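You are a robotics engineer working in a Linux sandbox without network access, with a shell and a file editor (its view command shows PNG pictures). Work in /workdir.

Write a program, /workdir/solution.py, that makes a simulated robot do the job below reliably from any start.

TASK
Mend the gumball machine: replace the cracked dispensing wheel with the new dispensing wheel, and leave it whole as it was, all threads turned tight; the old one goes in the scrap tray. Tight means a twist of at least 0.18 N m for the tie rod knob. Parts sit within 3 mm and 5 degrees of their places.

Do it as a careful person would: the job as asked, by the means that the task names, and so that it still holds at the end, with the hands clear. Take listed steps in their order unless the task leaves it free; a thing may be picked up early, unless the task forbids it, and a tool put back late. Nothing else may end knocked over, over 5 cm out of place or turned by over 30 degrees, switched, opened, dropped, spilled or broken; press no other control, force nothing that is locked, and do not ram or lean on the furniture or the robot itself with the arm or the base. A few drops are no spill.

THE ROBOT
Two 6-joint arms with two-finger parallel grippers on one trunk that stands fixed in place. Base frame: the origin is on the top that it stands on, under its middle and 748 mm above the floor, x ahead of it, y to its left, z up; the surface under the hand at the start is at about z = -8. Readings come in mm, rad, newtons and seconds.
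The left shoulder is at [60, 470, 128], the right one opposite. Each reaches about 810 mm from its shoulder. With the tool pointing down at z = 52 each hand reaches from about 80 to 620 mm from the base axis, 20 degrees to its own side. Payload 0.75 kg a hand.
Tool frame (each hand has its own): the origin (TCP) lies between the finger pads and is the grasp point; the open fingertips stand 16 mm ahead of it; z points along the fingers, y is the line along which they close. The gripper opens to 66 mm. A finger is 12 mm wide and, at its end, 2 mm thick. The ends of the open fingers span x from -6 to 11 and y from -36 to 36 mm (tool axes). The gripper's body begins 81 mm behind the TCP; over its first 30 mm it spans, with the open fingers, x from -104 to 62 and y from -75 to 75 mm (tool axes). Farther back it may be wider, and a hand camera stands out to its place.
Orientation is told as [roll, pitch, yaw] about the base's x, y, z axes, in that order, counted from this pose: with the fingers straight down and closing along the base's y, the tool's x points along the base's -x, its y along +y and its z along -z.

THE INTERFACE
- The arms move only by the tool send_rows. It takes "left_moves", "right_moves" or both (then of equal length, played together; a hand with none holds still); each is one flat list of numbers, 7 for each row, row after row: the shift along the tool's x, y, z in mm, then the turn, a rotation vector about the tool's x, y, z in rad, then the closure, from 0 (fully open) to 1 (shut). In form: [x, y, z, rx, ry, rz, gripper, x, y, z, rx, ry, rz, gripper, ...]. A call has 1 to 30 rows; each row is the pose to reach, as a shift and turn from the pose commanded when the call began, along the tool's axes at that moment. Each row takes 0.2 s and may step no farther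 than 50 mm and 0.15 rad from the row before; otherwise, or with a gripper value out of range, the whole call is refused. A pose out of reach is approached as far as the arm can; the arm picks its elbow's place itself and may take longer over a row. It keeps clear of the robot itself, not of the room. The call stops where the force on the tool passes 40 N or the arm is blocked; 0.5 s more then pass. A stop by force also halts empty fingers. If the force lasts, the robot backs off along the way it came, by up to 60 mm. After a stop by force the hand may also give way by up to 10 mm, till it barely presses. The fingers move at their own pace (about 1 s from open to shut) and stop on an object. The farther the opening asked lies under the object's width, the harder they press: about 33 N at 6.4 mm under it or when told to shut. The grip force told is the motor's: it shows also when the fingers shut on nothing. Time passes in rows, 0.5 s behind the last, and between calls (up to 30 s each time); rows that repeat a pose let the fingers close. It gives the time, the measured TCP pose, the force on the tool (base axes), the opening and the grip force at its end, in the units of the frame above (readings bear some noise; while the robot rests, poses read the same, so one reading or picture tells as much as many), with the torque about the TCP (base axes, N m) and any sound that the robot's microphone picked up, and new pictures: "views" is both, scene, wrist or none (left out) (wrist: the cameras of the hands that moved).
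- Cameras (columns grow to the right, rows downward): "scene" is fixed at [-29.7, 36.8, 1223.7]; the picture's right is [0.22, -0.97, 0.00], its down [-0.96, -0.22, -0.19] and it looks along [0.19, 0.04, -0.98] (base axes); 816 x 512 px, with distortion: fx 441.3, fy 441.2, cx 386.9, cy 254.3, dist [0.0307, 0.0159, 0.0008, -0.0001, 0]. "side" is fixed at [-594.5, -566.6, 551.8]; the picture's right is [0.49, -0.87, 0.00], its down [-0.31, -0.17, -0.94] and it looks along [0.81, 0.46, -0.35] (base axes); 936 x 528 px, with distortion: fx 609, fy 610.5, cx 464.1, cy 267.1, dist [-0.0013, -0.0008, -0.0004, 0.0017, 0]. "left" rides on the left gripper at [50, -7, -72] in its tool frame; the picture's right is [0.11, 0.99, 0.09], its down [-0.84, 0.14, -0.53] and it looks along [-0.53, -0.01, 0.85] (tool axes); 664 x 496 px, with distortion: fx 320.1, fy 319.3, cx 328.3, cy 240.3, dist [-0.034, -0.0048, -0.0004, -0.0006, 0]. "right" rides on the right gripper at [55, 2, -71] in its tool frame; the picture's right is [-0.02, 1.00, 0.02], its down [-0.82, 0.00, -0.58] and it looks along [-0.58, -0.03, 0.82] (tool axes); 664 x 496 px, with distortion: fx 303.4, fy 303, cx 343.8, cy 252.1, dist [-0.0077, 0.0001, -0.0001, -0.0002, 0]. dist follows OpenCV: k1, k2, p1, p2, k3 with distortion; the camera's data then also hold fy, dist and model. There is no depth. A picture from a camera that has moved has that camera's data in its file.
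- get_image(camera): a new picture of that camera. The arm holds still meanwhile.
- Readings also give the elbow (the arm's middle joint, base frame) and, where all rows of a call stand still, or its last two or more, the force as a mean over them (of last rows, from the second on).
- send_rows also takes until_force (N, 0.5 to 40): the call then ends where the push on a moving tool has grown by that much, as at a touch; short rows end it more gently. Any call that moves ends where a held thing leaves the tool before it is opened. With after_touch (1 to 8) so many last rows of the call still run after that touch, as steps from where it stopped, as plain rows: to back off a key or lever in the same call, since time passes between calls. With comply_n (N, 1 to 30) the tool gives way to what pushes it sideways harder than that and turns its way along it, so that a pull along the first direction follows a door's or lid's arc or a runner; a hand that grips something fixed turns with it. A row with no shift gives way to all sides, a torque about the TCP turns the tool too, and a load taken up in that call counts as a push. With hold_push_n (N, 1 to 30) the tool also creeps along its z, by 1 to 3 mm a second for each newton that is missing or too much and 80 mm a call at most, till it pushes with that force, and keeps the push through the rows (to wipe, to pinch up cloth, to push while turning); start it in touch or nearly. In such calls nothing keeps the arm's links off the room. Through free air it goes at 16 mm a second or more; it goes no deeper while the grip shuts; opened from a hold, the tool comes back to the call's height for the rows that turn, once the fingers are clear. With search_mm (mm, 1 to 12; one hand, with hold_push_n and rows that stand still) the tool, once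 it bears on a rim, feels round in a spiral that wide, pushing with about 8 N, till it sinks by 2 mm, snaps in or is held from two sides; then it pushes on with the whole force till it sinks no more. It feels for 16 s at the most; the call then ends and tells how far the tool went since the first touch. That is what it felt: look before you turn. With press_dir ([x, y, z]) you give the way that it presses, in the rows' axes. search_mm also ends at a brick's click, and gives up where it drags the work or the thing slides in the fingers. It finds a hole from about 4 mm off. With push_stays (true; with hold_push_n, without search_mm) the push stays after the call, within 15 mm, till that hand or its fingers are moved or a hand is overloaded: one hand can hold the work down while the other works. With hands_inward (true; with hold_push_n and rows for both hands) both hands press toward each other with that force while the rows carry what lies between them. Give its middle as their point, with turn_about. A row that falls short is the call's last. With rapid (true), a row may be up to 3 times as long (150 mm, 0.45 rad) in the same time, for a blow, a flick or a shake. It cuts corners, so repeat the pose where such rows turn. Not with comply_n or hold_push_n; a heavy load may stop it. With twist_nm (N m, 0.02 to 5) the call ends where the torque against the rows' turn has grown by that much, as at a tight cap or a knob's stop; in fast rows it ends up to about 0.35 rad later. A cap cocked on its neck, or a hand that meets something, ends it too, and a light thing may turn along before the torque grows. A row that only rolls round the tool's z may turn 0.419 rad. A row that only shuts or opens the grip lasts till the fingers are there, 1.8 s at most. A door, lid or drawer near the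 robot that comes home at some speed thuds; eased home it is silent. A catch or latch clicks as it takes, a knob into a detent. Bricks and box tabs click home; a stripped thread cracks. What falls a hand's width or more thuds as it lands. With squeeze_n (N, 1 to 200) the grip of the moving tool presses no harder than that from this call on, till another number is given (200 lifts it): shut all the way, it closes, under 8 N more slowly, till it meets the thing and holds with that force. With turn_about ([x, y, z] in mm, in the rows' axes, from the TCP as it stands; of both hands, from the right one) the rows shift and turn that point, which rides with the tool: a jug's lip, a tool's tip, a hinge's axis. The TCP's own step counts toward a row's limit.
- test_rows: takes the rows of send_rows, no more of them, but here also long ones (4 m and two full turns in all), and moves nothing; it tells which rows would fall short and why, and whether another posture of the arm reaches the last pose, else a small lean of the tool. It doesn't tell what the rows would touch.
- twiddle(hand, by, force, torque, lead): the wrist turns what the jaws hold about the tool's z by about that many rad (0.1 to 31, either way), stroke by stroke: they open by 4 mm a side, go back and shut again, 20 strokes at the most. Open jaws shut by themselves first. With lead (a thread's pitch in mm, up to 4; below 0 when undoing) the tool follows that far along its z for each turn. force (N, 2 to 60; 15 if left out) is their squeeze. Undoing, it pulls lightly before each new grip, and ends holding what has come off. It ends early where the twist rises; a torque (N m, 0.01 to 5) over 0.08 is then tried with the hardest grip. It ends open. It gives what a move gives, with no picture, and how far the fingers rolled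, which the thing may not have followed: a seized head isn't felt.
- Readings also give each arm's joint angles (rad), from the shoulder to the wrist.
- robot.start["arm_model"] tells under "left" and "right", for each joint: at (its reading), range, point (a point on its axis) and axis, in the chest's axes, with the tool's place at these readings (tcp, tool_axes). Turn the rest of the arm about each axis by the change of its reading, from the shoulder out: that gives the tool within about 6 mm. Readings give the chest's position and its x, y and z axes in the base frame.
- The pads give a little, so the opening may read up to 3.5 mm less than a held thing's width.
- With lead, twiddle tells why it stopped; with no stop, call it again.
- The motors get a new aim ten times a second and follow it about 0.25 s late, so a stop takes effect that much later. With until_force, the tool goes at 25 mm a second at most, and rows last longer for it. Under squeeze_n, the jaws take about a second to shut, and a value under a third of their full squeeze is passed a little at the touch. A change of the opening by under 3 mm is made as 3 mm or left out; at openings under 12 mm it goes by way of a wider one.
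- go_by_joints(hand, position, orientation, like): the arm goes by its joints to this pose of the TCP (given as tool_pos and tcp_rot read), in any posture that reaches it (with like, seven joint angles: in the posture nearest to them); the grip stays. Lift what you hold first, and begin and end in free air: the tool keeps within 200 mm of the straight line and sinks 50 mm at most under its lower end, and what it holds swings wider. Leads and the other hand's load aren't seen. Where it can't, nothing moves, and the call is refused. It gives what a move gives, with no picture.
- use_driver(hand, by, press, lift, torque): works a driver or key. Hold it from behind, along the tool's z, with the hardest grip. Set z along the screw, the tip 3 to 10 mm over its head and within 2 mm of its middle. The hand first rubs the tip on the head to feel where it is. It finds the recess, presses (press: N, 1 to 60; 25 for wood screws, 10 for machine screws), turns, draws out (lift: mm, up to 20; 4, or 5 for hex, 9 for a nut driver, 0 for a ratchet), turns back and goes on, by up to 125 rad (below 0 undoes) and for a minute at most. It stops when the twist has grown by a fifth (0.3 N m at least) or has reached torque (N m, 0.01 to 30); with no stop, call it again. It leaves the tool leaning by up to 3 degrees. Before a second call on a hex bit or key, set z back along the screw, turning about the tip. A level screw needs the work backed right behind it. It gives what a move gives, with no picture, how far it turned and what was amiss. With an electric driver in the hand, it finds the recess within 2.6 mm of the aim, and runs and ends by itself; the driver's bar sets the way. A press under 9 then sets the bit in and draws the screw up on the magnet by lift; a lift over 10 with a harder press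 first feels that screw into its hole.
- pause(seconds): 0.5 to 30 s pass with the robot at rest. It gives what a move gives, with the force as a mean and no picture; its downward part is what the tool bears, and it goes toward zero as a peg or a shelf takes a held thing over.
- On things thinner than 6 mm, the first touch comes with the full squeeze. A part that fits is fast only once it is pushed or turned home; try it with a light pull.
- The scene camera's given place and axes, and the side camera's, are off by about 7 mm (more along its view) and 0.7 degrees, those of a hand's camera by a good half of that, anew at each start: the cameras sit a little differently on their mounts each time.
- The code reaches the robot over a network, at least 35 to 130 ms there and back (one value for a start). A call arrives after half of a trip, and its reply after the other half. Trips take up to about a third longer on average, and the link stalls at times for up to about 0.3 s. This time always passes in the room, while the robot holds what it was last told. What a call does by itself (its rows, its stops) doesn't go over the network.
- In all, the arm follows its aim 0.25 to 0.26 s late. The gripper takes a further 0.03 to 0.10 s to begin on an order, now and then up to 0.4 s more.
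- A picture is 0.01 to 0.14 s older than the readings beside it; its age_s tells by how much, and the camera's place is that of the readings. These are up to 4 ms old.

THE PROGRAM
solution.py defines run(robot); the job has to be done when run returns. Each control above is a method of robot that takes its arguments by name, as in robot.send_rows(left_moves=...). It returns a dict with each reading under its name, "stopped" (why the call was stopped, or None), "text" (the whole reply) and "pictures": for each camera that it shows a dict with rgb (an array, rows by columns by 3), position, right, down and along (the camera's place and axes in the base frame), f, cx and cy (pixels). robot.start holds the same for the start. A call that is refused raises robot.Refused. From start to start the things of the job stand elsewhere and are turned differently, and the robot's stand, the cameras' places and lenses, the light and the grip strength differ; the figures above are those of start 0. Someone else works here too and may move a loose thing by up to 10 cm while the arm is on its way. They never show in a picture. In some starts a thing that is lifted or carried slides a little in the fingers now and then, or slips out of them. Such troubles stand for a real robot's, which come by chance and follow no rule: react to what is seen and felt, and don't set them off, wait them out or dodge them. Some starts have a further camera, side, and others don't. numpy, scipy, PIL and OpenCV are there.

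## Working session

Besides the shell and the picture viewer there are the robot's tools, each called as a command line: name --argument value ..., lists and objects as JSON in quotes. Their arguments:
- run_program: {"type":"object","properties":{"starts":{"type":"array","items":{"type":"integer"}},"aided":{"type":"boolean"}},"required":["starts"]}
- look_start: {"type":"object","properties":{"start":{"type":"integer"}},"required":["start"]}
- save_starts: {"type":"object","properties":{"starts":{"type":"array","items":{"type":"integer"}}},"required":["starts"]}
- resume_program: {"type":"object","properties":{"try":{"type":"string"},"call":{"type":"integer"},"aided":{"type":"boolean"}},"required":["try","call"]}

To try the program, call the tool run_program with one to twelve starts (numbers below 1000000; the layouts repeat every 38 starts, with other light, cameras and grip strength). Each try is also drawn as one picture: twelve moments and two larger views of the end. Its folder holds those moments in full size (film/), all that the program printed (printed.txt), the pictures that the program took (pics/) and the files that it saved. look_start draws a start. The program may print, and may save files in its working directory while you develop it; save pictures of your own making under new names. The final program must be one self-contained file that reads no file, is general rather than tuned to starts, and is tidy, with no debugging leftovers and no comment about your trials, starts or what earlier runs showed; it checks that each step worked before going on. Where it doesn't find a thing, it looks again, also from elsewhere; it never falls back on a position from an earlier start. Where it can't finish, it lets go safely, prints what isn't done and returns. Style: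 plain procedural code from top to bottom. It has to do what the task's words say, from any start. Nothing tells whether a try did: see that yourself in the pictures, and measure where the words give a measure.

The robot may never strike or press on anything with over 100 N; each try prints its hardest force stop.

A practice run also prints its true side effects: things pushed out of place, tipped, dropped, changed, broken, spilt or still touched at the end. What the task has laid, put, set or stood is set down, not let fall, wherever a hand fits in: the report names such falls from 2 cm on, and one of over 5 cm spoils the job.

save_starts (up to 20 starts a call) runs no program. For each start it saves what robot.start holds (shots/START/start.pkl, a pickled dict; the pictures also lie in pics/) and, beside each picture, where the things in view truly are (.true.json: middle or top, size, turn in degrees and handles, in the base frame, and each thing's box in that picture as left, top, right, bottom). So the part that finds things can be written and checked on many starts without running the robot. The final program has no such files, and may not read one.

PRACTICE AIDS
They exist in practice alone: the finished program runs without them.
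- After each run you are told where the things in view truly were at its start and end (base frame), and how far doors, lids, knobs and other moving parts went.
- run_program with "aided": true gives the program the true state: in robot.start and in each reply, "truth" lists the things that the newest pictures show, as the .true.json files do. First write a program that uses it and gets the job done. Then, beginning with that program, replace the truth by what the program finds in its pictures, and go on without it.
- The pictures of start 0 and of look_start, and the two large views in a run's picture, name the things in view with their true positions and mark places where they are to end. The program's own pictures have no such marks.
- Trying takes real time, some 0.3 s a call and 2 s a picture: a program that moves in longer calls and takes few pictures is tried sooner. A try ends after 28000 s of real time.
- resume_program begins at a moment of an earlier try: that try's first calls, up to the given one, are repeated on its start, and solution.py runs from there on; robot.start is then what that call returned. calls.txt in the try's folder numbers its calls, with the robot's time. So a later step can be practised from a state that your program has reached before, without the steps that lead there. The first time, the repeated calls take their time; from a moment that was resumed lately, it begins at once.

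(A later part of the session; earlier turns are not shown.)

```bash
cd /workdir && cat dev/e_find.py
```

```text
# ---------------------------------------------------------------- finding things

CELL = 4.0
GRID = np.stack(np.meshgrid(np.arange(-200, 640, CELL), np.arange(-600, 600, CELL)), -1)
# Per thing: the height and radius at which it shows from above, the turn after which it looks the same,
# and how freely a fit may change its pose.
LOOKS = {"whole machine": (50, 70, np.pi / 2, [40, 40, 15, 0.06, 0.06, 0.5, 0.05]),
         "machine": (50, 70, np.pi / 2, [20, 20, 1, 0, 0, 0.3]),
         "old wheel": (12, 42, 2 * np.pi / 3, [20, 20, 1.5, 0, 0, 0.5]),
         "new wheel": (12, 42, 2 * np.pi / 3, [20, 20, 1.5, 0, 0, 0.5]),
         "globe": (104, 36, 0.1, [20, 20, 1.5]),
         "lid": (12, 36, 0.1, [20, 20, 1.5]),
         "stand": (35, 32, np.pi / 2, [20, 20, 0.5, 0, 0, 0.5]),
         "tray": (25, 70, np.pi, [20, 20, 0.5, 0, 0, 0.5, 0.08, 0.08, 0.1])}
# How far a hand's joint offsets and its camera's shift and turn are expected to be off.
ARM_SPREAD = [0.02, 0.01, 0.01, 0.04, 0.03, 0.05, 3.5, 3, 3.5, 0.004, 0.004, 0.004]


def plan_view(view, height):
    """The picture as seen from above on the grid at a height, black where it shows nothing."""
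    points = apply(np.linalg.inv(camera_pose(view)), np.dstack([GRID, np.full(GRID.shape[:2], height)]))
    return sample(cv2.blur(view["rgb"], (3, 3)), project(view, points), border=cv2.BORDER_CONSTANT)


def unlike_table(plan):
    """From 0 to 1, how much warmer than the blue table top each cell is, and which cells are bright enough to tell."""
    blue = plan[..., 2] - plan[..., 0]
    table = np.median(plan[blue >= np.percentile(blue[plan.sum(2) > 0], 80)], axis=0)
    warmer = (warmth(plan) - warmth(table))[..., 0] / max(-warmth(table)[0], 0.2)
    return np.clip(2 * warmer - 0.6, 0, 1), plan.max(2) > 0.5 * table.max()


def candidates(name, view):
    """The likeliest places for a thing: islands of its size that stand out from the table."""
    height, radius = np.array(LOOKS[name][:2]) * KNOWN[name][6]
    plan = plan_view(view, KNOWN[name][2] + height)
    marked = redness(plan)[..., 0] if tone_of(name) is redness else np.multiply(*unlike_table(plan))
    steps = np.arange(-25, 26) * CELL
    distance = np.hypot(*np.meshgrid(steps, steps))
    inner, outer = distance < radius, (distance > radius + 6) & (distance < radius + 28)
    score = cv2.filter2D(marked, -1, inner / inner.sum() - outer / outer.sum())
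    score[np.linalg.norm(GRID - shoulder(view["hand"])[:2], axis=2) > 660] = 0
    for twin in ("old wheel", "new wheel"):
        if name.endswith("wheel") and twin != name and twin in KNOWN:
            score[np.linalg.norm(GRID - KNOWN[twin][:2], axis=2) < 55] = 0
    for _ in range(4):
        place = GRID[np.unravel_index(score.argmax(), score.shape)]
        if score.max() > 0.03:
            yield place
        score[np.linalg.norm(GRID - place, axis=2) < 1.3 * radius] = 0


def recognize(name, view, places=None):
    """Try a thing at likely places in a picture, turned every way. Returns the best sight or None."""
    known, (period, spread) = KNOWN[name], LOOKS[name][2:]
    guesses = [np.r_[place, known[2], 0, 0, known[5] + wrap(extra, period), known[6:]]
               for place in places or candidates(name, view) for extra in np.arange(0, period, 0.4)]
    return try_guesses(name, view, guesses, spread, 0.6)


def search(name, hands):
    """Sweep the table with the hands' cameras till a thing shows; an empty hand makes sure by an aimed look."""
    guess = KNOWN.pop(name)
    for radius, bearings in ((175, [1.3]), (100, [1.75, 0.85]), (290, [1.75, 1.3, 0.85, 0.4])):
        for hand in hands:
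            for bearing in bearings:
                overlook(hand, -np.sign(shoulder(hand)[1]) * bearing, radius)
                KNOWN[name] = guess
                sights = [recognize(name, shoot(hand))]
                if sights[0] and not held_by(hand):
                    toward, distance = polar(hand, KNOWN[name])
                    overlook(hand, toward, np.clip(distance - (260 if "machine" in name else 120), 100, 380))
                    sights.append(locate(name, [shoot(hand)], LOOKS[name][3], 20))
                if all(sights) and np.mean([sight["agreement"] for sight in sights]) > 0.72:
                    return sights[-1]
                del KNOWN[name]
    raise Stuck("the %s is nowhere to be seen" % name)


def search_table(name, hands, scale):
    yaw = KNOWN[name][5] if name in KNOWN else 0.0
    KNOWN[name] = np.array([0, 0, STATE["table"], 0, 0, yaw, scale, 1, 1])
    return search(name, hands)


def look_at(hand, target, distance, twist=0.0, lean=0.0, spin=0.0):
    """Picture a target just above the fingertips, about as asked. Returns a list of that view, or an empty one."""
    for farther, flatter in ((1, 0), (1.15, 0), (1, 0.2), (0.87, 0), (1.3, 0), (1.3, 0.2), (1, -0.25), (1.5, 0)):
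        axes = hand_axes(polar(hand, target)[0] + twist, lean + flatter, spin)
        pose = frame(target - axes @ apply(STATE["mount"][hand], farther * distance * np.array([0, -0.2, 0.98])), axes)
        if ease(hand, pose) > 0 and clearance(apply(pose, GRIPPER)) > 30:
            STATE["grip"][hand] = 0.0
            travel(hand, pose)
            return [shoot(hand)]
    return []


def fit_fingers(hand, prior):
    """Learn a camera's place from the dark fingers, taking the brighter of two backgrounds everywhere."""
    set_gap(hand, 66)
    first = shoot(hand)
    overlook(hand, -np.sign(shoulder(hand)[1]) * 1.3)
    view, fits = shoot(hand), []
    view["rgb"] = np.maximum(view["rgb"], first["rgb"])
    for depth in (0, -6, 6):
        KNOWN[hand] = depth * np.eye(12)[8]
        sight = fit([(view, "fingers")], {hand: prior}, 30, (30, 20, 10, 5, 3))[0]
        fits.append((agreement(sight), sight, KNOWN[hand]))
    _, sight, KNOWN[hand] = max(fits, key=lambda entry: entry[0])
    return sight


def calibrate():
    """Find the machine, and use it and the fingers as patterns to learn the joints' and cameras' errors."""
    name = "whole machine"
    priors = {hand: (np.zeros(12), ARM_SPREAD) for hand in HANDS}
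    priors[name] = (np.array([0, 0, 0, 0, 0, 0, 0.93, 1, 1]), [1000, 1000, 10, 0, 0, 10, 0.06])
    KNOWN[name], sights = priors[name][0].copy(), []

    def learn(sight):
        sights.append(sight)
        KNOWN[name][3:5] = 0
        for tolerance in (200, 3):
            adjust(sights, priors, tolerance)

    sights += [fit_fingers(hand, priors[hand]) for hand in HANDS]
    for hand in HANDS:
        learn(search(name, [hand]))
    for hand in HANDS:
        KNOWN["machine"], seen = KNOWN[name].copy(), 0
        stack_up(["old wheel", "globe", "lid", "rod"])
        middle = apply(scaled_pose(name), 125 * UP)
        for angles in ((0, 0.3, 0), (0.5, 0.35, 0.6), (0.6, 0.75, 0), (0, 0.85, 0), (-0.6, 0.6, 0), (-0.5, 0.35, -0.6)):
            for view in look_at(hand, middle, 260, *np.multiply(angles, [-1, 1, -1] if hand == "right" else 1)):
                sight = locate(name, [view], [15, 15, 10, 0.03, 0.03, 0.05, 0.02], 28)
                if sight:
                    learn(sight)
                    seen += 1
        rest(hand)
        if seen < 2:
            raise Stuck("the %s hand cannot see the machine well enough" % hand)
    fit([(sight["view"], sight["name"]) for sight in sights], priors, 0, (4, 3))
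    KNOWN["machine"], STATE["table"] = KNOWN[name].copy(), KNOWN[name][2]
    stack_up(STATE["stack"])


def sight_machine(hand):
    """Look at the machine from near by with the working hand, and learn how the resting one errs from afar."""
    rest(other(hand))
    watched = watch_machine(other(hand))
    before, covered = KNOWN["machine"].copy(), "globe" in STATE["stack"]
    for twist in (0, 0.3, -0.3):
        views = look_at(hand, apply(scaled_pose("machine"), 85 * UP), 190 + 70 * covered, twist, 0.3 + 0.3 * covered)
        if views and locate("machine", views, LOOKS["machine"][3], 20):
            error = (KNOWN["machine"] - before)[:2]
            if watched and np.linalg.norm(error) < 8:
                STATE["squint"][other(hand)] += error
            return carry_stack(before)
    raise Stuck("the machine cannot be made out")


def watch_machine(hand, doubt=0.0):
    """Follow the machine with a resting hand's camera, unless it has shifted by less than the doubt."""
    before, view = KNOWN["machine"].copy(), shoot(hand)
    sight = locate("machine", [view], [20, 20, 0, 0, 0, 0.3], least=0.6) or recognize("machine", view)
    KNOWN["machine"][:2] += STATE["squint"][hand]
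    if not sight or np.linalg.norm(KNOWN["machine"][:2] - before[:2]) < doubt:
        KNOWN["machine"] = before
    carry_stack(before)
    return sight


def carry_stack(before):
    """Move the beliefs about the stacked parts along with the one about the machine."""
    change = pose_of("machine") @ np.linalg.inv(unpack(before))
    for name in STATE["stack"]:
        KNOWN[name][:6] = pack(change @ unpack(KNOWN[name]))


def sight_tray(hand):
    """Look closely at the tray; if it has gone, search for it."""
    views = look_at(hand, KNOWN["tray"][:3] + 25 * UP, 260)
    if not (views and locate("tray", views, LOOKS["tray"][3], 28, 0.6)):
        search_table("tray", [hand], KNOWN["tray"][6])


def find_free_spot(hand, name):
    """A bare and roomy piece of table near the machine where the hand can set a part down."""
    radius = BULK[name][0][0] * KNOWN[name][6] + 35
    spots = []
    for place in GRID[::5, ::5].reshape(-1, 2):
        spot = np.r_[place, STATE["table"]]
        room = clearance(spot[None] - 200 * UP) - radius if 270 < polar(hand, spot)[1] < 480 else 0
        if room > 0:
            spots.append((np.linalg.norm(spot - KNOWN["machine"][:3]) - 4 * min(room, 50), spot))
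    bare, looked = np.zeros(GRID.shape[:2], bool), []
    for _, spot in sorted(spots, key=lambda entry: entry[0]):
        bearing = polar(hand, spot)[0]
        pose = grasp_pose(name, frame(spot), bearing)
        if min(ease(hand, pose), ease(hand, way_off(pose)[1])) < 12:
            continue
        if all(abs(bearing - done) > 0.15 for done in looked):
            overlook(hand, bearing, 260)
            warm, bright = unlike_table(plan_view(shoot(hand), STATE["table"]))
            bare |= bright & (warm < 0.5)
            looked.append(bearing)
        if bare[np.linalg.norm(GRID - spot[:2], axis=2) < radius].mean() > 0.985:
            return spot
    raise Stuck("there is no free spot for the %s" % name)
```

```bash
cd /workdir && cat dev/f_job.py
```

```text
# ---------------------------------------------------------------- handling the parts

# Per part, in mm at scale 1: the ledge that the fingertips stay above, the width between them,
# and the tool's lean in rad. The rod is taken with the hand rolled over, so that the camera sees its tip.
GRASPS = {"old wheel": (12, 30, 0.3), "new wheel": (12, 30, 0.3), "globe": (103, 62, 0.45), "lid": (13, 37.5, 0.45),
          "rod": (-21, 30, 1.2)}
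# Per part: its height in the machine (the rod's before it is screwed in), and how far above that it
# enters each opening on its way.
SEATS = {"old wheel": (93, [38, 13]), "new wheel": (93, [38, 13]), "globe": (108.5, [10]), "lid": (220.3, [8]),
         "rod": (277, [125.5, 11])}
# Where to try next when a part catches on a rim: along and across the hand's heading.
PECKS = np.array([(0, 0), (0, 0), (-1, 0), (1, 0), (0, 1), (0, -1), (-2, 0), (2, 0), (1, 1), (-1, -1), (-1, 1),
                  (1, -1), (0, 2), (0, -2)])
ANY_YAW = np.arange(36) * np.pi / 18


def seat_of(name):
    """Where a part sits in the machine; the rod's seat is corrected by where it was seen when it came out."""
    return apply(scaled_pose("machine"), SEATS[name][0] * UP) + (name == "rod") * STATE.get("rod seat", 0)


def stack_up(names):
    STATE["stack"] = names
    for name in names:
        KNOWN[name] = np.r_[seat_of(name), KNOWN["machine"][3:]]


def grasp_pose(name, part, heading, steeper=0.0):
    ledge, _, lean = GRASPS[name]
    axes = hand_axes(heading, lean - steeper, np.pi * (name == "rod"))
    return frame(apply(part, (ledge * KNOWN[name][6] + 11) * UP) - axes @ [4, 0, 10], axes)


def backed(pose, back, up):
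    return shifted(pose, up * UP - back * level(heading_of(pose)))


def nudged(pose, along_and_across):
    return shifted(pose, turn(heading_of(pose) * UP)[:, :2] @ along_and_across)


def way_off(pose):
    """A near and a far pose by which the hand leaves a grasp: backward if it leans, else straight up."""
    back = np.clip(pose[:3, 2] @ level(heading_of(pose)) / 0.29, 0, 1)
    return backed(pose, 17 * back, 20 - 14 * back), backed(pose, 35 * back, 45 - 10 * back)


def seat_yaws(name):
    """The yaws at which a part sits in the machine as it did before; any will do for the rod."""
    count = {"new wheel": 3, "rod": 36}.get(name, 1)
    return KNOWN["machine"][5] + STATE["phase"] * (count == 3) + np.arange(count) * 2 * np.pi / count


def choose_approach(hand, name):
    """The heading and steepness at which a part is easiest to take and, if it goes in, to seat."""
    def merit(approach):
        heading, steeper = approach
        pose = grasp_pose(name, pose_of(name), heading, steeper)
        here = min(ease(hand, near) for near in (pose, way_off(pose)[1], shifted(pose, way_out(name) * UP)))
        if name in STATE["stack"] or name in ("rod", "old wheel") or here < -15:
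            return 10 * min(here + 15, 0) + here - 50 * abs(steeper)
        above = frame(seat_of(name) + 50 * UP)
        there = max(-30, *(ease(hand, grasp_pose(name, above, heading + yaw - KNOWN[name][5], steeper))
                           for yaw in seat_yaws(name)))
        return min(here, there) + 0.2 * max(here, there) - 50 * abs(steeper)

    headings = polar(hand, KNOWN[name])[0] + np.arange(-12, 13) * 0.15
    return max(itertools.product(headings, [0] if name == "rod" else [0, 0.25, 0.5, -0.25]), key=merit)


def follow_lid(view):
    """Find the seated lid in a close view; the rod, if it is in, stands in its middle."""
    sight = locate("lid", [view], [5, 5, 1], 20, 0.45)
    if "rod" in STATE["stack"]:
        KNOWN["rod"][:2] = KNOWN["lid"][:2]
    return sight


def check_part(hand, name):
    """From just behind a free part, see whether it is there and refine its pose."""
    view = shoot(hand)
    if name != "rod":
        return recognize(name, view, [KNOWN[name][:2]])
    if name not in STATE["stack"]:
        return locate(name, [view], [4, 4, 3, 0.04, 0.04], 20, 0.35)
    return follow_lid(view) and locate(name, [view], [2, 2, 5], 20, 0.45)


def take(hand, name):
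    """Grip a part, wherever it has got to."""
    width = GRASPS[name][1] * KNOWN[name][6]
    for _ in range(6):
        approach, before = choose_approach(hand, name), KNOWN[name].copy()
        STATE["grip"][hand] = max(0.0, 1 - (width + 22) / 66)
        travel(hand, way_off(grasp_pose(name, pose_of(name), *approach))[1])
        if not check_part(hand, name):
            find_again(hand, name)
            continue
        change = np.abs(KNOWN[name] - before)
        if change[:2].max() > 12 or (change[5] > 0.25 and name not in STATE["stack"]):
            continue
        pose = grasp_pose(name, pose_of(name), *approach)
        settle(hand, way_off(pose)[0], 2.0)
        settle(hand, pose, 1.1, 5.0)
        STATE["width"] = set_gap(hand, 0)
        if abs(STATE["width"] - width) < 3:
            STATE["held"][name] = hand, np.linalg.inv(tool(hand))
            STATE["origin"] = KNOWN[name].copy(), way_out(name)
            return
        set_gap(hand, width + 22)
        move(hand, *way_off(pose), step=10)
    raise Stuck("the %s cannot be gripped" % name)


def find_again(hand, name):
    """Look for a part that is not where it was believed: on the machine, then on the table."""
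    sight_machine(hand)
    if name in STATE["stack"]:
        return
    if name == "rod":
        raise Stuck("the tie rod is out of its stand")
    search_table(name, [hand], KNOWN[name][6])


def foot_of(name):
    return apply(scaled_pose(name), -ROD_LENGTH * (name == "rod") * UP)


def foot_in_hand(hand, name):
    return apply(np.linalg.inv(tool(hand)), foot_of(name))


def way_out(name):
    """How far a part must rise to be clear of what it sits in."""
    if name in STATE["stack"]:
        return SEATS[name][1][0] * KNOWN[name][6] + 15
    return (stand_top() - foot_of(name))[2] + 15 if name == "rod" else 15


def lift(hand, name):
    clear = shifted(tool(hand), way_out(name) * UP)
    if name in STATE["stack"]:
        STATE["stack"].remove(name)
    if not any(move(hand, clear, step=7) for _ in range(2)):
        raise Stuck("the %s does not come free" % name)


def check_grip(name, view, tilt=0.06):
    """Measure how a part lies in the fingers; it may have slid down in them."""
    guesses = [KNOWN[name] - slide * np.eye(9)[2] for slide in (0, 5, 10)]
    return try_guesses(name, view, guesses, [6, 6, 5, tilt, tilt, 0.1 * name.endswith("wheel")], 0.45)


def stand_top():
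    return apply(scaled_pose("stand"), 53.3 * UP)


def stand_seat():
    """Where the rod's top is when the rod stands in its stand."""
    return apply(scaled_pose("stand"), 9.5 * UP) + ROD_LENGTH * KNOWN["rod"][6] * UP


def carrying_pose(hand, name, place, yaw):
    """The tool's pose that brings the held part upright to a place."""
    return frame(place, turn(yaw * UP)) @ np.linalg.inv(pose_of(name)) @ tool(hand)


def choose_yaw(hand, name, place, yaws, rise):
    """The greatest ease with which the held part can be lowered to a place, and the yaw for it."""
    return max((min(ease(hand, carrying_pose(hand, name, place + up * UP, yaw)) for up in (0, rise + 15)), yaw)
               for yaw in yaws)


def hover(hand, name, place, yaw, aside=0.0):
    """Hold the part a little above a place, if need be aside of it, and return the view from there."""
    pose = carrying_pose(hand, name, place + 17 * UP, yaw)
    travel(hand, nudged(pose, [-abs(aside) / 4, aside]))
    return shoot(hand)


def gauge_rod(hand):
    """Measure where the held rod's tip is, against the plain top of its stand. The rod may have swung in the grip."""
    place = stand_top() + ROD_LENGTH * KNOWN["rod"][6] * UP
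    hinge = STATE["held"]["rod"][1][1, :2]
    for aside, least in ((14, 0.9), (-14, 0.85), (14, 0.7), (-14, 0.55)):
        view = hover(hand, "rod", place, choose_yaw(hand, "rod", stand_seat(), ANY_YAW, 44)[1], aside)
        before = KNOWN["rod"].copy()
        for swing in (0, 0.08, -0.08, 0.16, -0.16, 0.3, -0.3):
            KNOWN["rod"][3:5] += swing * hinge
            check_grip("rod", view)
            if locate("rod", [{**view, "detail": "shaft"}], [0, 0, 0, 0.1, 0.1], 14, least, (3, 3, 3)):
                return locate("stand", [view], [6, 6, 1, 0, 0, 0.02], 14, 0.45)
            KNOWN["rod"] = before.copy()
    raise Stuck("the tie rod's tip cannot be made out")


def put(hand, name, target, yaws, mouths, slack, follow=None, descend=lower):
    """Carry the held part over target(), feel it down till it bears, and let go once it is home.

    follow(view) brings the target up to date while the part hovers."""
    top, rod = max(mouths, default=0), name == "rod"
    for peck in PECKS:
        if rod:
            gauge_rod(hand)
        for _ in range(3):
            place = target()
            yaw = choose_yaw(hand, name, place, yaws, top)[1]
            view = hover(hand, name, place + top * UP, yaw, 14 * rod)
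            check_grip(name, view, 0 if rod else 0.06)
            if follow:
                follow(view)
            if np.linalg.norm(target() - place) < 12:
                break
        pose = nudged(carrying_pose(hand, name, target(), yaw), 1.8 * peck)
        settle(hand, shifted(pose, (top + 7) * UP), 0.8 if mouths else 3.0, 5.0, foot_in_hand(hand, name))
        home = descend(hand, pose, mouths) < slack
        if home and (not rod or check_grip(name, {**shoot(hand), "detail": "seated rod"}, 0)):
            let_go_of(name)
            return withdraw(hand)
        move(hand, shifted(pose, (top + 12) * UP), step=7)
    raise Stuck("the %s does not go into its place" % name)


def withdraw(hand):
    """Open the fingers and leave a part, rising first so as not to brush it."""
    set_gap(hand, STATE["width"] + 22)
    move(hand, shifted(tool(hand), 18 * UP), way_off(tool(hand))[1], step=8)


def transfer(hand, name, deliver, *details):
    """Take a part and deliver it, anew if it slips out or does not end up right."""
    for _ in range(5):
        try:
            take(hand, name)
            lift(hand, name)
            if deliver(hand, name, *details):
                return
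        except Slipped:
            print("The %s slipped out of the fingers." % name)
            recover(hand, name)
    raise Stuck("the %s does not stay where it belongs" % name)


def recover(hand, name):
    """Back away from a part that slipped, and work out where it has come to lie."""
    withdraw(hand)
    place = np.r_[foot_of(name)[:2], STATE["table"]]
    if np.linalg.norm(place - KNOWN["machine"][:3]) < 30:
        STATE["stack"].append(name)
        place = seat_of(name)
    elif name == "rod":
        place = stand_seat()
    KNOWN[name][:5] = *place, 0, 0


def into_stand(hand, name):
    STATE.setdefault("rod seat", STATE["origin"][0][:3] - seat_of(name))
    depth = 44 * KNOWN["stand"][6]
    put(hand, name, stand_seat, ANY_YAW, [depth], depth - 18)
    return check_part(hand, name)


def onto_table(hand, name, spot):
    put(hand, name, lambda: spot, ANY_YAW, [], 8)
    return check_part(hand, name)


def into_tray(hand, name):
    def follow(view):
        if not locate("tray", [view], LOOKS["tray"][3], 20):
            search_table("tray", [hand], KNOWN["tray"][6])

    put(hand, name, lambda: KNOWN["tray"][:3] + 4 * UP, ANY_YAW, [35], 8, follow)
    check_part(hand, name)
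    sight_tray(hand)
    inside = np.abs(apply(np.linalg.inv(scaled_pose("tray")), KNOWN[name][:3]))
    return (inside < [45, 30, 12]).all()


def lower_rod(hand, pose, mouths):
    """Pass the rod through the lid, draw lid and globe to the machine's axis with it, and set it on the thread."""
    if lower(hand, shifted(pose, 35 * UP), [mouths[0] - 35]) > -10:
        return mouths[0]
    pose = shifted(pose, (seat_of("rod") - KNOWN["lid"][:3]) * [1, 1, 0])
    settle(hand, shifted(pose, 14 * UP), 1.0, 5.0, foot_in_hand(hand, "rod"))
    return lower(hand, pose, mouths[1:])


def into_machine(hand, name):
    below = {"lid": "globe", "rod": "lid"}.get(name, "machine")

    def follow(view):
        watch_machine(other(hand), 8)
        if below != "machine":
            KNOWN[below][3:5] = 0
            locate(below, [view], [5, 5, 1], 20, 0.45)

    def target():
        return np.r_[KNOWN[below][:2], seat_of(name)[2]]

    mouths = [mouth * KNOWN[name][6] for mouth in SEATS[name][1]]
    if name != "rod" and choose_yaw(hand, name, target(), seat_yaws(name), mouths[0])[0] < -12:
        # Held as it is, the part cannot be seated; it is taken anew from a better place.
        onto_table(hand, name, find_free_spot(hand, name))
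        return False
    slack, descend = (2.0, lower_rod) if name == "rod" else (4.0, lower)
    put(hand, name, target, seat_yaws(name), mouths, slack, follow, descend)
    STATE["stack"].append(name)
    if name == "rod":
        return True
    seen = locate(name, [shoot(hand)], [5, 5, 3, 0.05, 0.05, 0.2 * (name == "new wheel")], 20)
    off = KNOWN[name][:3] - target()
    turned = np.abs(wrap(KNOWN[name][5] - seat_yaws(name))).min()
    return seen and np.abs(off).max() < 4.5 and np.hypot(*KNOWN[name][3:5]) < 0.05 and turned < 0.06


# ---------------------------------------------------------------- the tie rod's thread

STROKE = 4.4
LEAD = 1.25 / (2 * np.pi)


def knob_pose(hand, out, spin):
    """The tool upright round the knob, which stands out by so many mm."""
    place = KNOWN["lid"][:3] + (28 * KNOWN["lid"][6] + 20 + out) * UP
    return frame(place, hand_axes(polar(hand, place)[0], 0, spin))


def reach_knob(hand, out):
    sight_machine(hand)
    pose = knob_pose(hand, out, 0)
    STATE["grip"][hand] = 0.25
    travel(hand, backed(pose, 55, 12))
    settle(hand, pose, 2.0)


def grip_knob(hand, out, spin):
    """Roll the open hand to a spin, centre it on the machine's axis and shut it on the knob."""
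    width = GRASPS["rod"][1] * KNOWN["rod"][6]
    for _ in range(4):
        roll(hand, spin - STATE["joints"][hand][5] - KNOWN[hand][5])
        if follow_lid(shoot(hand)):
            settle(hand, knob_pose(hand, out, spin), 1.3)
            relax(hand)
            if abs(set_gap(hand, 0) - width) < 3:
                return
            release_knob(hand)
        leave_knob(hand)
        reach_knob(hand, out)
    raise Stuck("the knob cannot be gripped")


def release_knob(hand):
    set_gap(hand, GRASPS["rod"][1] * KNOWN["rod"][6] + 16)


def leave_knob(hand):
    roll(hand, -STATE["joints"][hand][5])
    move(hand, backed(tool(hand), 55, 10), step=15)


def rod_is_free(hand):
    """Pull lightly on the knob and see whether the lid stays behind."""
    def lid_below_tool():
        before = KNOWN["lid"].copy()
        seen = locate("lid", [shoot(hand)], [2, 2, 8], 20, 0.3)
        depth, KNOWN["lid"] = tool(hand)[2, 3] - KNOWN["lid"][2], before
        return depth if seen else np.nan

    pose, first = tool(hand), lid_below_tool()
    move(hand, shifted(pose, 8 * UP), step=3)
    gained = lid_below_tool() - first
    move(hand, pose, step=3)
    return gained > 3


def unscrew(hand):
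    reach_knob(hand, 0)
    turned = 0.0
    for stroke in range(20):
        grip_knob(hand, min(turned * LEAD, 8), STROKE / 2)
        roll(hand, -STROKE, -1.5, twist_nm=0.25 if stroke else 1.0)
        turned += STROKE / 2 - STATE["joints"][hand][5]
        free = turned > 46 and rod_is_free(hand)
        release_knob(hand)
        if free:
            return leave_knob(hand)
    raise Stuck("the tie rod does not come out of its thread")


def tighten(hand):
    """Turn in small steps till the twist is well over what is asked. Returns the twist reached."""
    grip_knob(hand, 0, -1.2)
    twists = []
    for _ in range(20):
        twists.append(roll(hand, 0.06)[hand + "_torque"][2] - STATE["drag"])
        if len(twists) > 1 and min(twists[-2:]) > 0.32:
            break
    release_knob(hand)
    return np.mean(sorted(twists)[-3:])


def screw_in(hand):
    """Turn the rod in till it is tight, and tell whether its thread took."""
    reach_knob(hand, 8)
    drags = []
    for stroke in range(20):
        grip_knob(hand, max(8 - stroke * STROKE * LEAD, 0), -STROKE / 2)
        reply = roll(hand, STROKE, 1.5, 0.3 if stroke < 6 else 0.15, twist_nm=0.2)
        free = stroke == 2 and rod_is_free(hand)
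        release_knob(hand)
        if free:
            leave_knob(hand)
            return False
        if not reply["stopped"]:
            drags.append(reply[hand + "_torque"][2])
        elif len(drags) > 3:
            STATE["drag"] = np.median(drags)
            if tighten(hand) > 0.22:
                break
    else:
        raise Stuck("the tie rod does not come tight")
    leave_knob(hand)
    stack_up(STATE["stack"])
    KNOWN["rod"][2] -= 4
    if check_part(hand, "rod") and KNOWN["rod"][2] - KNOWN["lid"][2] > 50 * KNOWN["rod"][6] + 3:
        raise Stuck("the knob is tight but does not bear on the lid")
    return True


# ---------------------------------------------------------------- the job

def mend(todo):
    """Do the job, striking each stage off todo when it is done."""
    calibrate()
    scale = KNOWN["machine"][6]
    search_table("tray", HANDS[::-1], 1.0)
    fitter = nearer_hand("tray")
    opener = other(fitter)
    search_table("new wheel", [fitter], scale)
    search_table("stand", [opener], scale)

    unscrew(nearer_hand("machine"))
    sight_machine(opener)
    transfer(opener, "rod", into_stand)
    for name in ("lid", "globe"):
        transfer(opener, name, onto_table, find_free_spot(opener, name))
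    todo.pop(0)

    sight_tray(fitter)
    sight_machine(fitter)
    if not recognize("old wheel", shoot(fitter), [KNOWN["old wheel"][:2]]):
        raise Stuck("the cracked wheel cannot be made out")
    STATE["phase"] = KNOWN["old wheel"][5] - KNOWN["machine"][5]
    transfer(fitter, "old wheel", into_tray)
    todo.pop(0)

    transfer(fitter, "new wheel", into_machine)
    todo.pop(0)

    sight_machine(opener)
    for name in ("globe", "lid"):
        transfer(opener, name, into_machine)
    todo.pop(0)

    for _ in range(3):
        sight_machine(opener)
        transfer(opener, "rod", into_machine)
        if screw_in(nearer_hand("machine")):
            return
    raise Stuck("the tie rod's thread does not take")


def put_back(hand):
    """Return a held part to where it was taken from."""
    for name in held_by(hand):
        origin, rise = STATE["origin"]
        put(hand, name, lambda: origin[:3], [origin[5]], [rise - 15], 8)


def let_go(hand):
    """Open shut fingers, having lowered what they hold till something bears it."""
    for name in held_by(hand):
        drop = foot_of(name)[2] - STATE["table"]
        lower(hand, shifted(tool(hand), -drop * UP), np.arange(10, drop, 10))
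        let_go_of(name)
    if STATE["grip"][hand] == 1:
        set_gap(hand, STATE["reading"][hand + "_finger_gap"] + 20)


def back_away(hand):
    if clearance(apply(tool(hand), GRIPPER)) < 5:
        leave_knob(hand)


def run(robot):
    KNOWN.clear()
    STATE.clear()
    STATE.update(robot=robot, mount={}, held={}, stack=[], phase=0.0,
                 grip=dict.fromkeys(HANDS, 0.0), lead={hand: np.zeros(6) for hand in HANDS},
                 squint={hand: np.zeros(2) for hand in HANDS})
    load_arms(robot.start)
    todo = ["opening the machine", "scrapping the cracked wheel", "fitting the new wheel", "closing the machine",
            "screwing the tie rod tight"]
    try:
        mend(todo)
        print("The machine is mended.")
    except (Stuck, robot.Refused) as trouble:
        print("Stopped: %s. Not done: %s." % (trouble, ", ".join(todo)))
    for hand in HANDS:
        for step in (put_back, let_go, back_away, rest):
            with contextlib.suppress(Stuck, Slipped, robot.Refused):
                step(hand)
```

```bash
cd /workdir && cat dev/z_debug.py mock.py off.py resume.py ed.py; ls dev/body.py && cat dev/body.py
```

```text
# ================================================================ DEBUG (dev builds only)
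import pickle as _pickle, traceback as _tb, copy as _copy, time as _time
np.set_printoptions(precision=2, suppress=True, linewidth=220)
_D = {"depth": 0, "n": 0, "truth": {}, "calls": 0, "quiet": 0}
_TRUE = {"old wheel": "cracked dispensing wheel", "new wheel": "new dispensing wheel", "globe": "machine globe", "lid": "machine lid", "rod": "tie rod knob", "tray": "scrap tray"}
_MID = {"old wheel": 16.4, "new wheel": 16.4, "globe": 60.5, "lid": 14, "rod": -77, "tray": 17}


def _log(*a):
    with open("log.txt", "a") as f:
        print("%6.1f #%d" % (STATE.get("reading", {}).get("clock", 0), _D["calls"]), "  " * _D["depth"], *a, file=f)


def _short(x):
    if isinstance(x, dict):
        return "sight(%.2f n%d)" % (x.get("agreement", -1), x["count"]) if "pairs" in x else "v%s" % x.get("id") if "rgb" in x else "{}"
    if isinstance(x, np.ndarray) and x.shape == (4, 4):
        return "P%s h%.2f l%.2f" % (x[:3, 3].round(1), heading_of(x), np.arccos(np.clip(-x[2, 2], -1, 1)))
    if isinstance(x, (list, tuple)) and len(x) and isinstance(x[0], dict):
        return ",".join(map(_short, x))
    if isinstance(x, float):
        return "%.2f" % x
    return "" if callable(x) or isinstance(x, (list, tuple)) or (isinstance(x, np.ndarray) and x.size > 9) else str(x)


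def _versus(name):
    if name not in KNOWN:
        return ""
    p = np.r_[pack(pose_of(name)), KNOWN[name][6:]]; p[3:6] = np.degrees(p[3:6])
    t = _D["truth"].get(_TRUE.get(name))
    out = "[%.1f %.1f %.1f | %.1f %.1f %.1f | %.3f %.2f %.2f]" % tuple(p)
    if t:
        out += " ERR %s yaw %s tilt %s" % ((apply(scaled_pose(name), _MID[name] * UP) - t["centre"]).round(1), t["yaw"], t.get("tilt"))
    return out


def _wrap(fname, enter=True, thing=None, quiet=False):
    inner = globals()[fname]

    def outer(*a, **k):
        head = "%s(%s)" % (fname, " ".join(map(_short, a)))
        mute = _D["quiet"]
        if enter and not mute:
            _log(head)
        _D["depth"] += enter; _D["quiet"] += quiet
        try:
            r = inner(*a, **k)
        finally:
            _D["depth"] -= enter; _D["quiet"] -= quiet
        if not mute and (not enter or r is not None):
            _log(fname if enter else head, "->", _short(r), _versus(a[thing]) if thing is not None else _versus("machine") if fname == "watch_machine" else "")
        return r
    globals()[fname] = outer


for _f in "calibrate search sight_machine sight_tray gauge_rod find_free_spot take find_again lift put transfer recover into_stand onto_table into_tray into_machine unscrew screw_in tighten rod_is_free lower_rod lower grip_knob travel settle".split():
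    if _f in globals():
        _wrap(_f)
_wrap("watch_machine", False, None, True); _wrap("locate", False, 0); _wrap("recognize", False, 0, True)


def _snapshot():
    return _copy.deepcopy({"KNOWN": KNOWN, "STATE": {k: ({a: b for a, b in v.items() if a != "pictures"} if k == "reading" else v) for k, v in STATE.items() if k != "robot"}})


class _Robot:
    def __init__(self, robot):
        self.robot, self.start, self.Refused = robot, robot.start, robot.Refused

    def get_image(self, camera):
        r = self.robot.get_image(camera=camera); _D["calls"] += 1; _D["n"] += 1
        _D["truth"] = {t["name"]: t for t in r.get("truth", [])}
        p = dict(r["pictures"][camera]); p["rgb"] = cv2.imencode(".jpg", np.ascontiguousarray(p["rgb"]), [1, 97, cv2.IMWRITE_JPEG_SAMPLING_FACTOR, cv2.IMWRITE_JPEG_SAMPLING_FACTOR_444])[1]
        with open("views.pkl", "ab") as f:
            _pickle.dump({"id": _D["calls"], "hand": camera, "pic": p, "truth": _D["truth"], **_snapshot()}, f)
        return r

    def send_rows(self, **k):
        r = self.robot.send_rows(**k); _D["calls"] += 1
        h = "left" if "left_moves" in k else "right"; note(r)
        extra = [l[:200] for l in r["text"].split("\n") if not l.startswith(("left_", "right_", "clock", "chest", "truth", "stops so far")) and "joints allow" not in l]
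        _log(". %s n%d %s F%s T%s gap %.1f gf %.0f" % (h[0], len(k[h + "_moves"]) // 7, _short(tool(h)), r[h + "_ft_force"], r[h + "_torque"], r[h + "_finger_gap"], r[h + "_grasp_force"]), "!! %s" % extra if extra else "")
        return r


_shoot = shoot


def shoot(hand):
    v = _shoot(hand); v["id"] = _D["calls"]
    return v


_calibrate = calibrate


def calibrate():
    _calibrate()
    for h in HANDS:
        _log("CAL", h, KNOWN[h] * np.r_[[1e3] * 6, 1, 1, 1, [1e3] * 3])
    _log("CAL machine", _versus("machine"), "lid", _versus("lid"))


_run = run


def run(robot):
    try:
        _run(_Robot(robot))
    except Exception:
        _log(_tb.format_exc()); print("CRASH", _tb.format_exc()[-400:])
    _log("END cpu %.0f" % _time.process_time())
# kinematic mock: perfect robot, perfect vision; finds reach / clearance problems on all layouts
from off import *
import off,traceback
G=vars(off)
class Robot:
    class Refused(Exception): pass
    def __init__(s,start): s.start=start; s.r={k:v for k,v in start.items() if k!='pictures'}; s.r['stopped']=None; s.t=0; s.minroom=(99,''); s.cmd={}
    def send_rows(s,twist_nm=None,**k):
        h='left' if 'left_moves' in k else 'right'; rows=np.reshape(k[h+'_moves'],(-1,7)); assert len(rows)<=30
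        qa=STATE['joints'][h]; q=s.cmd.get(h,qa); p0=forward(h,q); db=np.array([4.5,8,8.5,2.3,2.5,5])/1000; last=np.eye(4); lo,hi=STATE['arm'][h]['range'].T
        for r in rows:
            f=frame(r[:3],turn(r[3:6])); d=np.linalg.inv(last)@f; last=f; w=turn_vector(d[:3,:3])
            if np.linalg.norm(d[:3,3])>50 or np.linalg.norm(w)>(.419 if np.abs(w[:2]).max()<1e-6 else .15): raise s.Refused('step')
            qa=q-np.clip(q-qa,-db,db); q,miss=inverse(h,p0@f,q)
            if miss>6 or (q<lo-.02).any() or (q>hi+.02).any(): raise Exception('reach %s %s'%(q,miss))
        s.cmd[h]=q; db=np.array([4.5,np.clip(polar(h,p0[:3,3])[1]/55,3,9),8.5,2.3,2.5,5])/1000; q=q-np.clip(q-qa,-db,db)
        p=forward(h,q); r=dict(s.r); r[h+'_tool_pos']=p[:3,3]; r[h+'_tcp_rot']=Rotation.from_matrix(p[:3,:3]@DOWNWARD).as_euler('xyz')
        r[h+'_joint angles']=np.insert(q*STATE['arm'][h]['sense'],2,0); r[h+'_finger_gap']=66*(1-rows[-1,6]) if rows[-1,6]<1 else s.width
        s.t+=.6+.2*len(rows); s.r=r; return r
def one(n,seed,jit=0):
    rng=np.random.default_rng(seed); T=truths(n); st=shot(n); R=Robot(st); sc=T['tie rod knob']['size'][2]/154; z=T['scrap tray']['foot_top_z'][0]
    def P(k,y=0,s=sc): return np.r_[np.array(T[k]['centre'][:2])+rng.uniform(-jit,jit,2),z,0,0,np.radians(T[k]['yaw']+y),s,1,1]
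    W={'machine':P('tie rod knob'),'tray':P('scrap tray',0,1),'new wheel':P('new dispensing wheel',rng.uniform(0,120) if jit else 0)}
    side=-np.sign(W['tray'][1]); W['stand']=np.r_[W['machine'][0]+rng.uniform(-20,45)+.4*abs(W['machine'][1]),min(abs(W['machine'][1]+side*rng.uniform(290,350)),420)*side,z,0,0,0,sc,1,1]
    sh=np.array([60,470*side]); d=W['stand'][:2]-sh; W['stand'][:2]=sh+d*max(1,158/np.linalg.norm(d))
    def locate(name,views,*a,**k):
        if name=='whole machine': KNOWN[name]=W['machine'].copy()
        elif name in W and not KNOWN[name][:2].any(): KNOWN[name]=W[name].copy()
        elif name=='old wheel' and name in STATE['stack']: KNOWN[name][5]=W['machine'][5]
        return {'view':None,'name':name,'count':99,'agreement':1}
    def recognize(name,view,places=None):
        if name in W and not places and polar(view['hand'],W[name])[1]>660: return None
        return locate(name,[view])
    def lower(hand,goal,mouths,*a): move(hand,goal,step=10); return -15
    take0=G.setdefault('take0',G['take'])
    def take(hand,name): R.width=GRASPS[name][1]*sc; R.what=name; r=take0(hand,name); log.append("%s %.1f%s"%(name[:3],wrap(heading_of(tool(hand))-polar(hand,tool(hand)[:3,3])[0]),"" if name=='rod' or abs(np.arcsin(-tool(hand)[2,0])-GRASPS[name][2])<.1 else " LEAN%.2f"%-tool(hand)[2,0])); return r
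    def screw(hand):
        R.width=30*sc; reach_knob(hand,8); grip_knob(hand,8,-STROKE/2); roll(hand,STROKE,1.5); release_knob(hand); leave_knob(hand); return True
    f0=G.setdefault('f0',G['find_free_spot'])
    def ffs(h,n): s=f0(h,n); log.append('@%d,%d'%tuple(s[:2])); return s
    G.update(fit_fingers=lambda h,p:(make_view(h,st['pictures'][h]),overlook(h,-np.sign(shoulder(h)[1])*1.3),{'view':None,'name':'f'})[2],locate=locate,recognize=recognize,shoot=lambda h:{'hand':h},fit=lambda *a:[],adjust=lambda *a:0,plan_view=lambda *a:0,lower=lower,take=take,unscrew=screw,screw_in=screw,find_free_spot=ffs,
      unlike_table=lambda p:(np.zeros(GRID.shape[:2]),(GRID[...,0]>-60)&(GRID[...,0]<(400 if n==3 else 680))))
    log=[]; G['print']=lambda *a:log.append(a[0][:60]) if 'mended' not in a[0] else 0
    m0=G.setdefault('m0',G['mend'])
    def mend(t):
        try: m0(t)
        except Exception as e: log.append('FAIL '+'>'.join(f.name for f in traceback.extract_tb(e.__traceback__)[2:])+' '+getattr(R,'what','')+' '+repr(e)[:60]+' stand %s'%W['stand'][:2].round())
    G['mend']=mend; run(R); return '%d t%d %s'%(n,R.t,' | '.join(log))
if __name__=='__main__':
    import builtins
    seed,jit=int(sys.argv[1]),float(sys.argv[2])
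    for n in map(int,sys.argv[3:] or range(38)): builtins.print(one(n,seed*100+n,jit),flush=True)
import pickle,sys,json,glob,time,copy
def src(*n):
    for f in n: exec(compile(open(f'/workdir/dev/{f}.py').read(),f,'exec'),globals())
src('a_geo','b_shapes','c_see','d_move','e_find','f_job')
np.set_printoptions(precision=2,suppress=True,linewidth=200)
U=np.r_[[1e3]*6,1,1,1,[1e3]*3]
def shot(s): return pickle.load(open(f'/workdir/shots/{s}/start.pkl','rb'))
def truths(s): return {t['name']:t for f in glob.glob(f'/workdir/shots/{s}/pics/*.true.json') for t in json.load(open(f))['things']}
def folder(n): return glob.glob('/workdir/runs/%03d_*'%n)[0] if isinstance(n,int) else '/workdir/runs/'+n
def records(n):
    out={}
    with open(folder(n)+'/views.pkl','rb') as f:
        while 1:
            try: d=pickle.load(f)
            except Exception: break
            out[d['id']]=d
    return out
def restore(d):
    KNOWN.clear(); KNOWN.update(copy.deepcopy(d['KNOWN'])); STATE.update(copy.deepcopy(d['STATE']))
    p=dict(d['pic']); p['rgb']=cv2.imdecode(p['rgb'],1); v=make_view(d['hand'],p); v['id']=d['id']; return v
def draw(view,names=(),k=1,gamma=.75):
    im=cv2.resize((255*(view['rgb']/255.)**gamma).astype(np.uint8),None,fx=k,fy=k,interpolation=cv2.INTER_CUBIC)
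    for name in names:
        sp,n=outline(view,name,4)
        if len(sp):
            for p in project(view,apply(to_camera(view,name),sp)): cv2.circle(im,tuple(((p+.5)*k*8-4).astype(int)),7,(0,255,0),-1,cv2.LINE_AA,3)
    return im
def sheet(ims,cols,w,out='/workdir/pics/c.png',labels=None):
    h=w*ims[0].shape[0]//ims[0].shape[1]; W=np.zeros((h*-(-len(ims)//cols),w*cols,3),np.uint8)
    for i,im in enumerate(ims):
        t=cv2.resize(im,(w,h),interpolation=cv2.INTER_AREA if im.shape[1]>w else cv2.INTER_CUBIC)
        if labels: cv2.putText(t,str(labels[i]),(3,14),0,.45,(255,255,0),1,cv2.LINE_AA)
        W[i//cols*h:i//cols*h+h,i%cols*w:i%cols*w+w]=t
    cv2.imwrite(out,W[...,::-1])
if __name__=='__main__':
    # off.py RUN cols width id[:name,name] ...
    R=records(int(sys.argv[1]) if sys.argv[1].isdigit() else sys.argv[1]); ims=[]
    for a in sys.argv[4:]:
        i,_,names=a.partition(':'); ims.append(draw(restore(R[int(i)]),[n.replace('_',' ') for n in names.split(',') if n]))
    sheet(ims,int(sys.argv[2]),int(sys.argv[3]),labels=sys.argv[4:])
# resume.py RUN id body : builds solution.py (debug) whose mend() restores the snapshot of picture call id and runs dev/body.py's trial()
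import sys,pickle,base64,subprocess,zlib
import off
d=off.records(sys.argv[1])[int(sys.argv[2])]
S=dict(d['STATE']); S.pop('reading'); S.pop('joints')
blob=base64.b64encode(zlib.compress(pickle.dumps((d['KNOWN'],S)))).decode()
open('/workdir/dev/xr.py','w').write(open('/workdir/dev/%s.py'%sys.argv[3]).read()+'''

def mend(todo):
    import base64, zlib
    K, S = _pickle.loads(zlib.decompress(base64.b64decode("%s")))
    KNOWN.update(K); STATE.update(S); _D["calls"] = %d
    trial(todo)


_make_view = make_view


def run(robot):
    KNOWN.clear()
    r = _Robot(robot)
    STATE.update(robot=r, mount={}, held={}, stack=[], phase=0.0, grip=dict.fromkeys(HANDS, 0.0), lead={hand: np.zeros(6) for hand in HANDS}, squint={hand: np.zeros(2) for hand in HANDS})
    start = dict(robot.start)
    try:
        import base64, zlib
        STATE["arm"] = _pickle.loads(zlib.decompress(base64.b64decode("%s")))[1]["arm"]
        note(start)
        mend([""] * 6)
    except Exception:
        _log(_tb.format_exc()); print("CRASH", _tb.format_exc()[-400:])
    _log("END")
'''%(blob,int(sys.argv[4]) if len(sys.argv)>4 else int(sys.argv[2]),blob))
subprocess.run(['/workdir/build.sh','debug','xr'])
def sub(f,a,b,n=1):
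    p='/workdir/dev/%s.py'%f; s=open(p).read(); assert s.count(a)==n,(f,s.count(a),a[:70]); open(p,'w').write(s.replace(a,b))
def fn(f,name,new):
    """replace a whole top-level function"""
    import re
    p='/workdir/dev/%s.py'%f; s=open(p).read()
    m=re.search(r'^def %s\(.*?(?=\n\n\n\S|\Z)'%name,s,re.S|re.M); assert m,name
    end=m.end(); new=new.strip('\n')
    if not new: s=s[:m.start()]+s[end+3:]
    else: s=s[:m.start()]+new+('\n' if end==len(s) else '')+s[end:]
    open(p,'w').write(s)ls: cannot access 'dev/body.py': No such file or directory
```

```bash
cd /workdir && (time python3 mock.py 1 0 $(seq 0 18) > m1.txt 2>&1 & python3 mock.py 1 0 $(seq 19 37) > m2.txt 2>&1; wait; cat m1.txt m2.txt | cut -c1-200)
```

```text
Traceback (most recent call last):
  File "/workdir/mock.py", line 52, in <module>
    for n in map(int,sys.argv[3:] or range(38)): builtins.print(one(n,seed*100+n,jit),flush=True)
                                                                ~~~^^^^^^^^^^^^^^^^^^
  File "/workdir/mock.py", line 48, in one
    G['mend']=mend; run(R); return '%d t%d %s'%(n,R.t,' | '.join(log))
                    ~~~^^^
  File "f_job", line 515, in run
  File "f_job", line 480, in put_back
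  File "f_job", line 206, in put
  File "f_job", line 192, in gauge_rod
  File "f_job", line 153, in check_grip
  File "c_see", line 223, in try_guesses
KeyError: 'pose'
Traceback (most recent call last):
  File "/workdir/mock.py", line 52, in <module>
    for n in map(int,sys.argv[3:] or range(38)): builtins.print(one(n,seed*100+n,jit),flush=True)
                                                                ~~~^^^^^^^^^^^^^^^^^^
  File "/workdir/mock.py", line 48, in one
    G['mend']=mend; run(R); return '%d t%d %s'%(n,R.t,' | '.join(log))
                    ~~~^^^
  File "f_job", line 515, in run
  File "f_job", line 480, in put_back
  File "f_job", line 206, in put
  File "f_job", line 192, in gauge_rod
  File "f_job", line 153, in check_grip
  File "c_see", line 223, in try_guesses
KeyError: 'pose'
real	0m1.586s
user	0m1.535s
sys	0m0.045s
```

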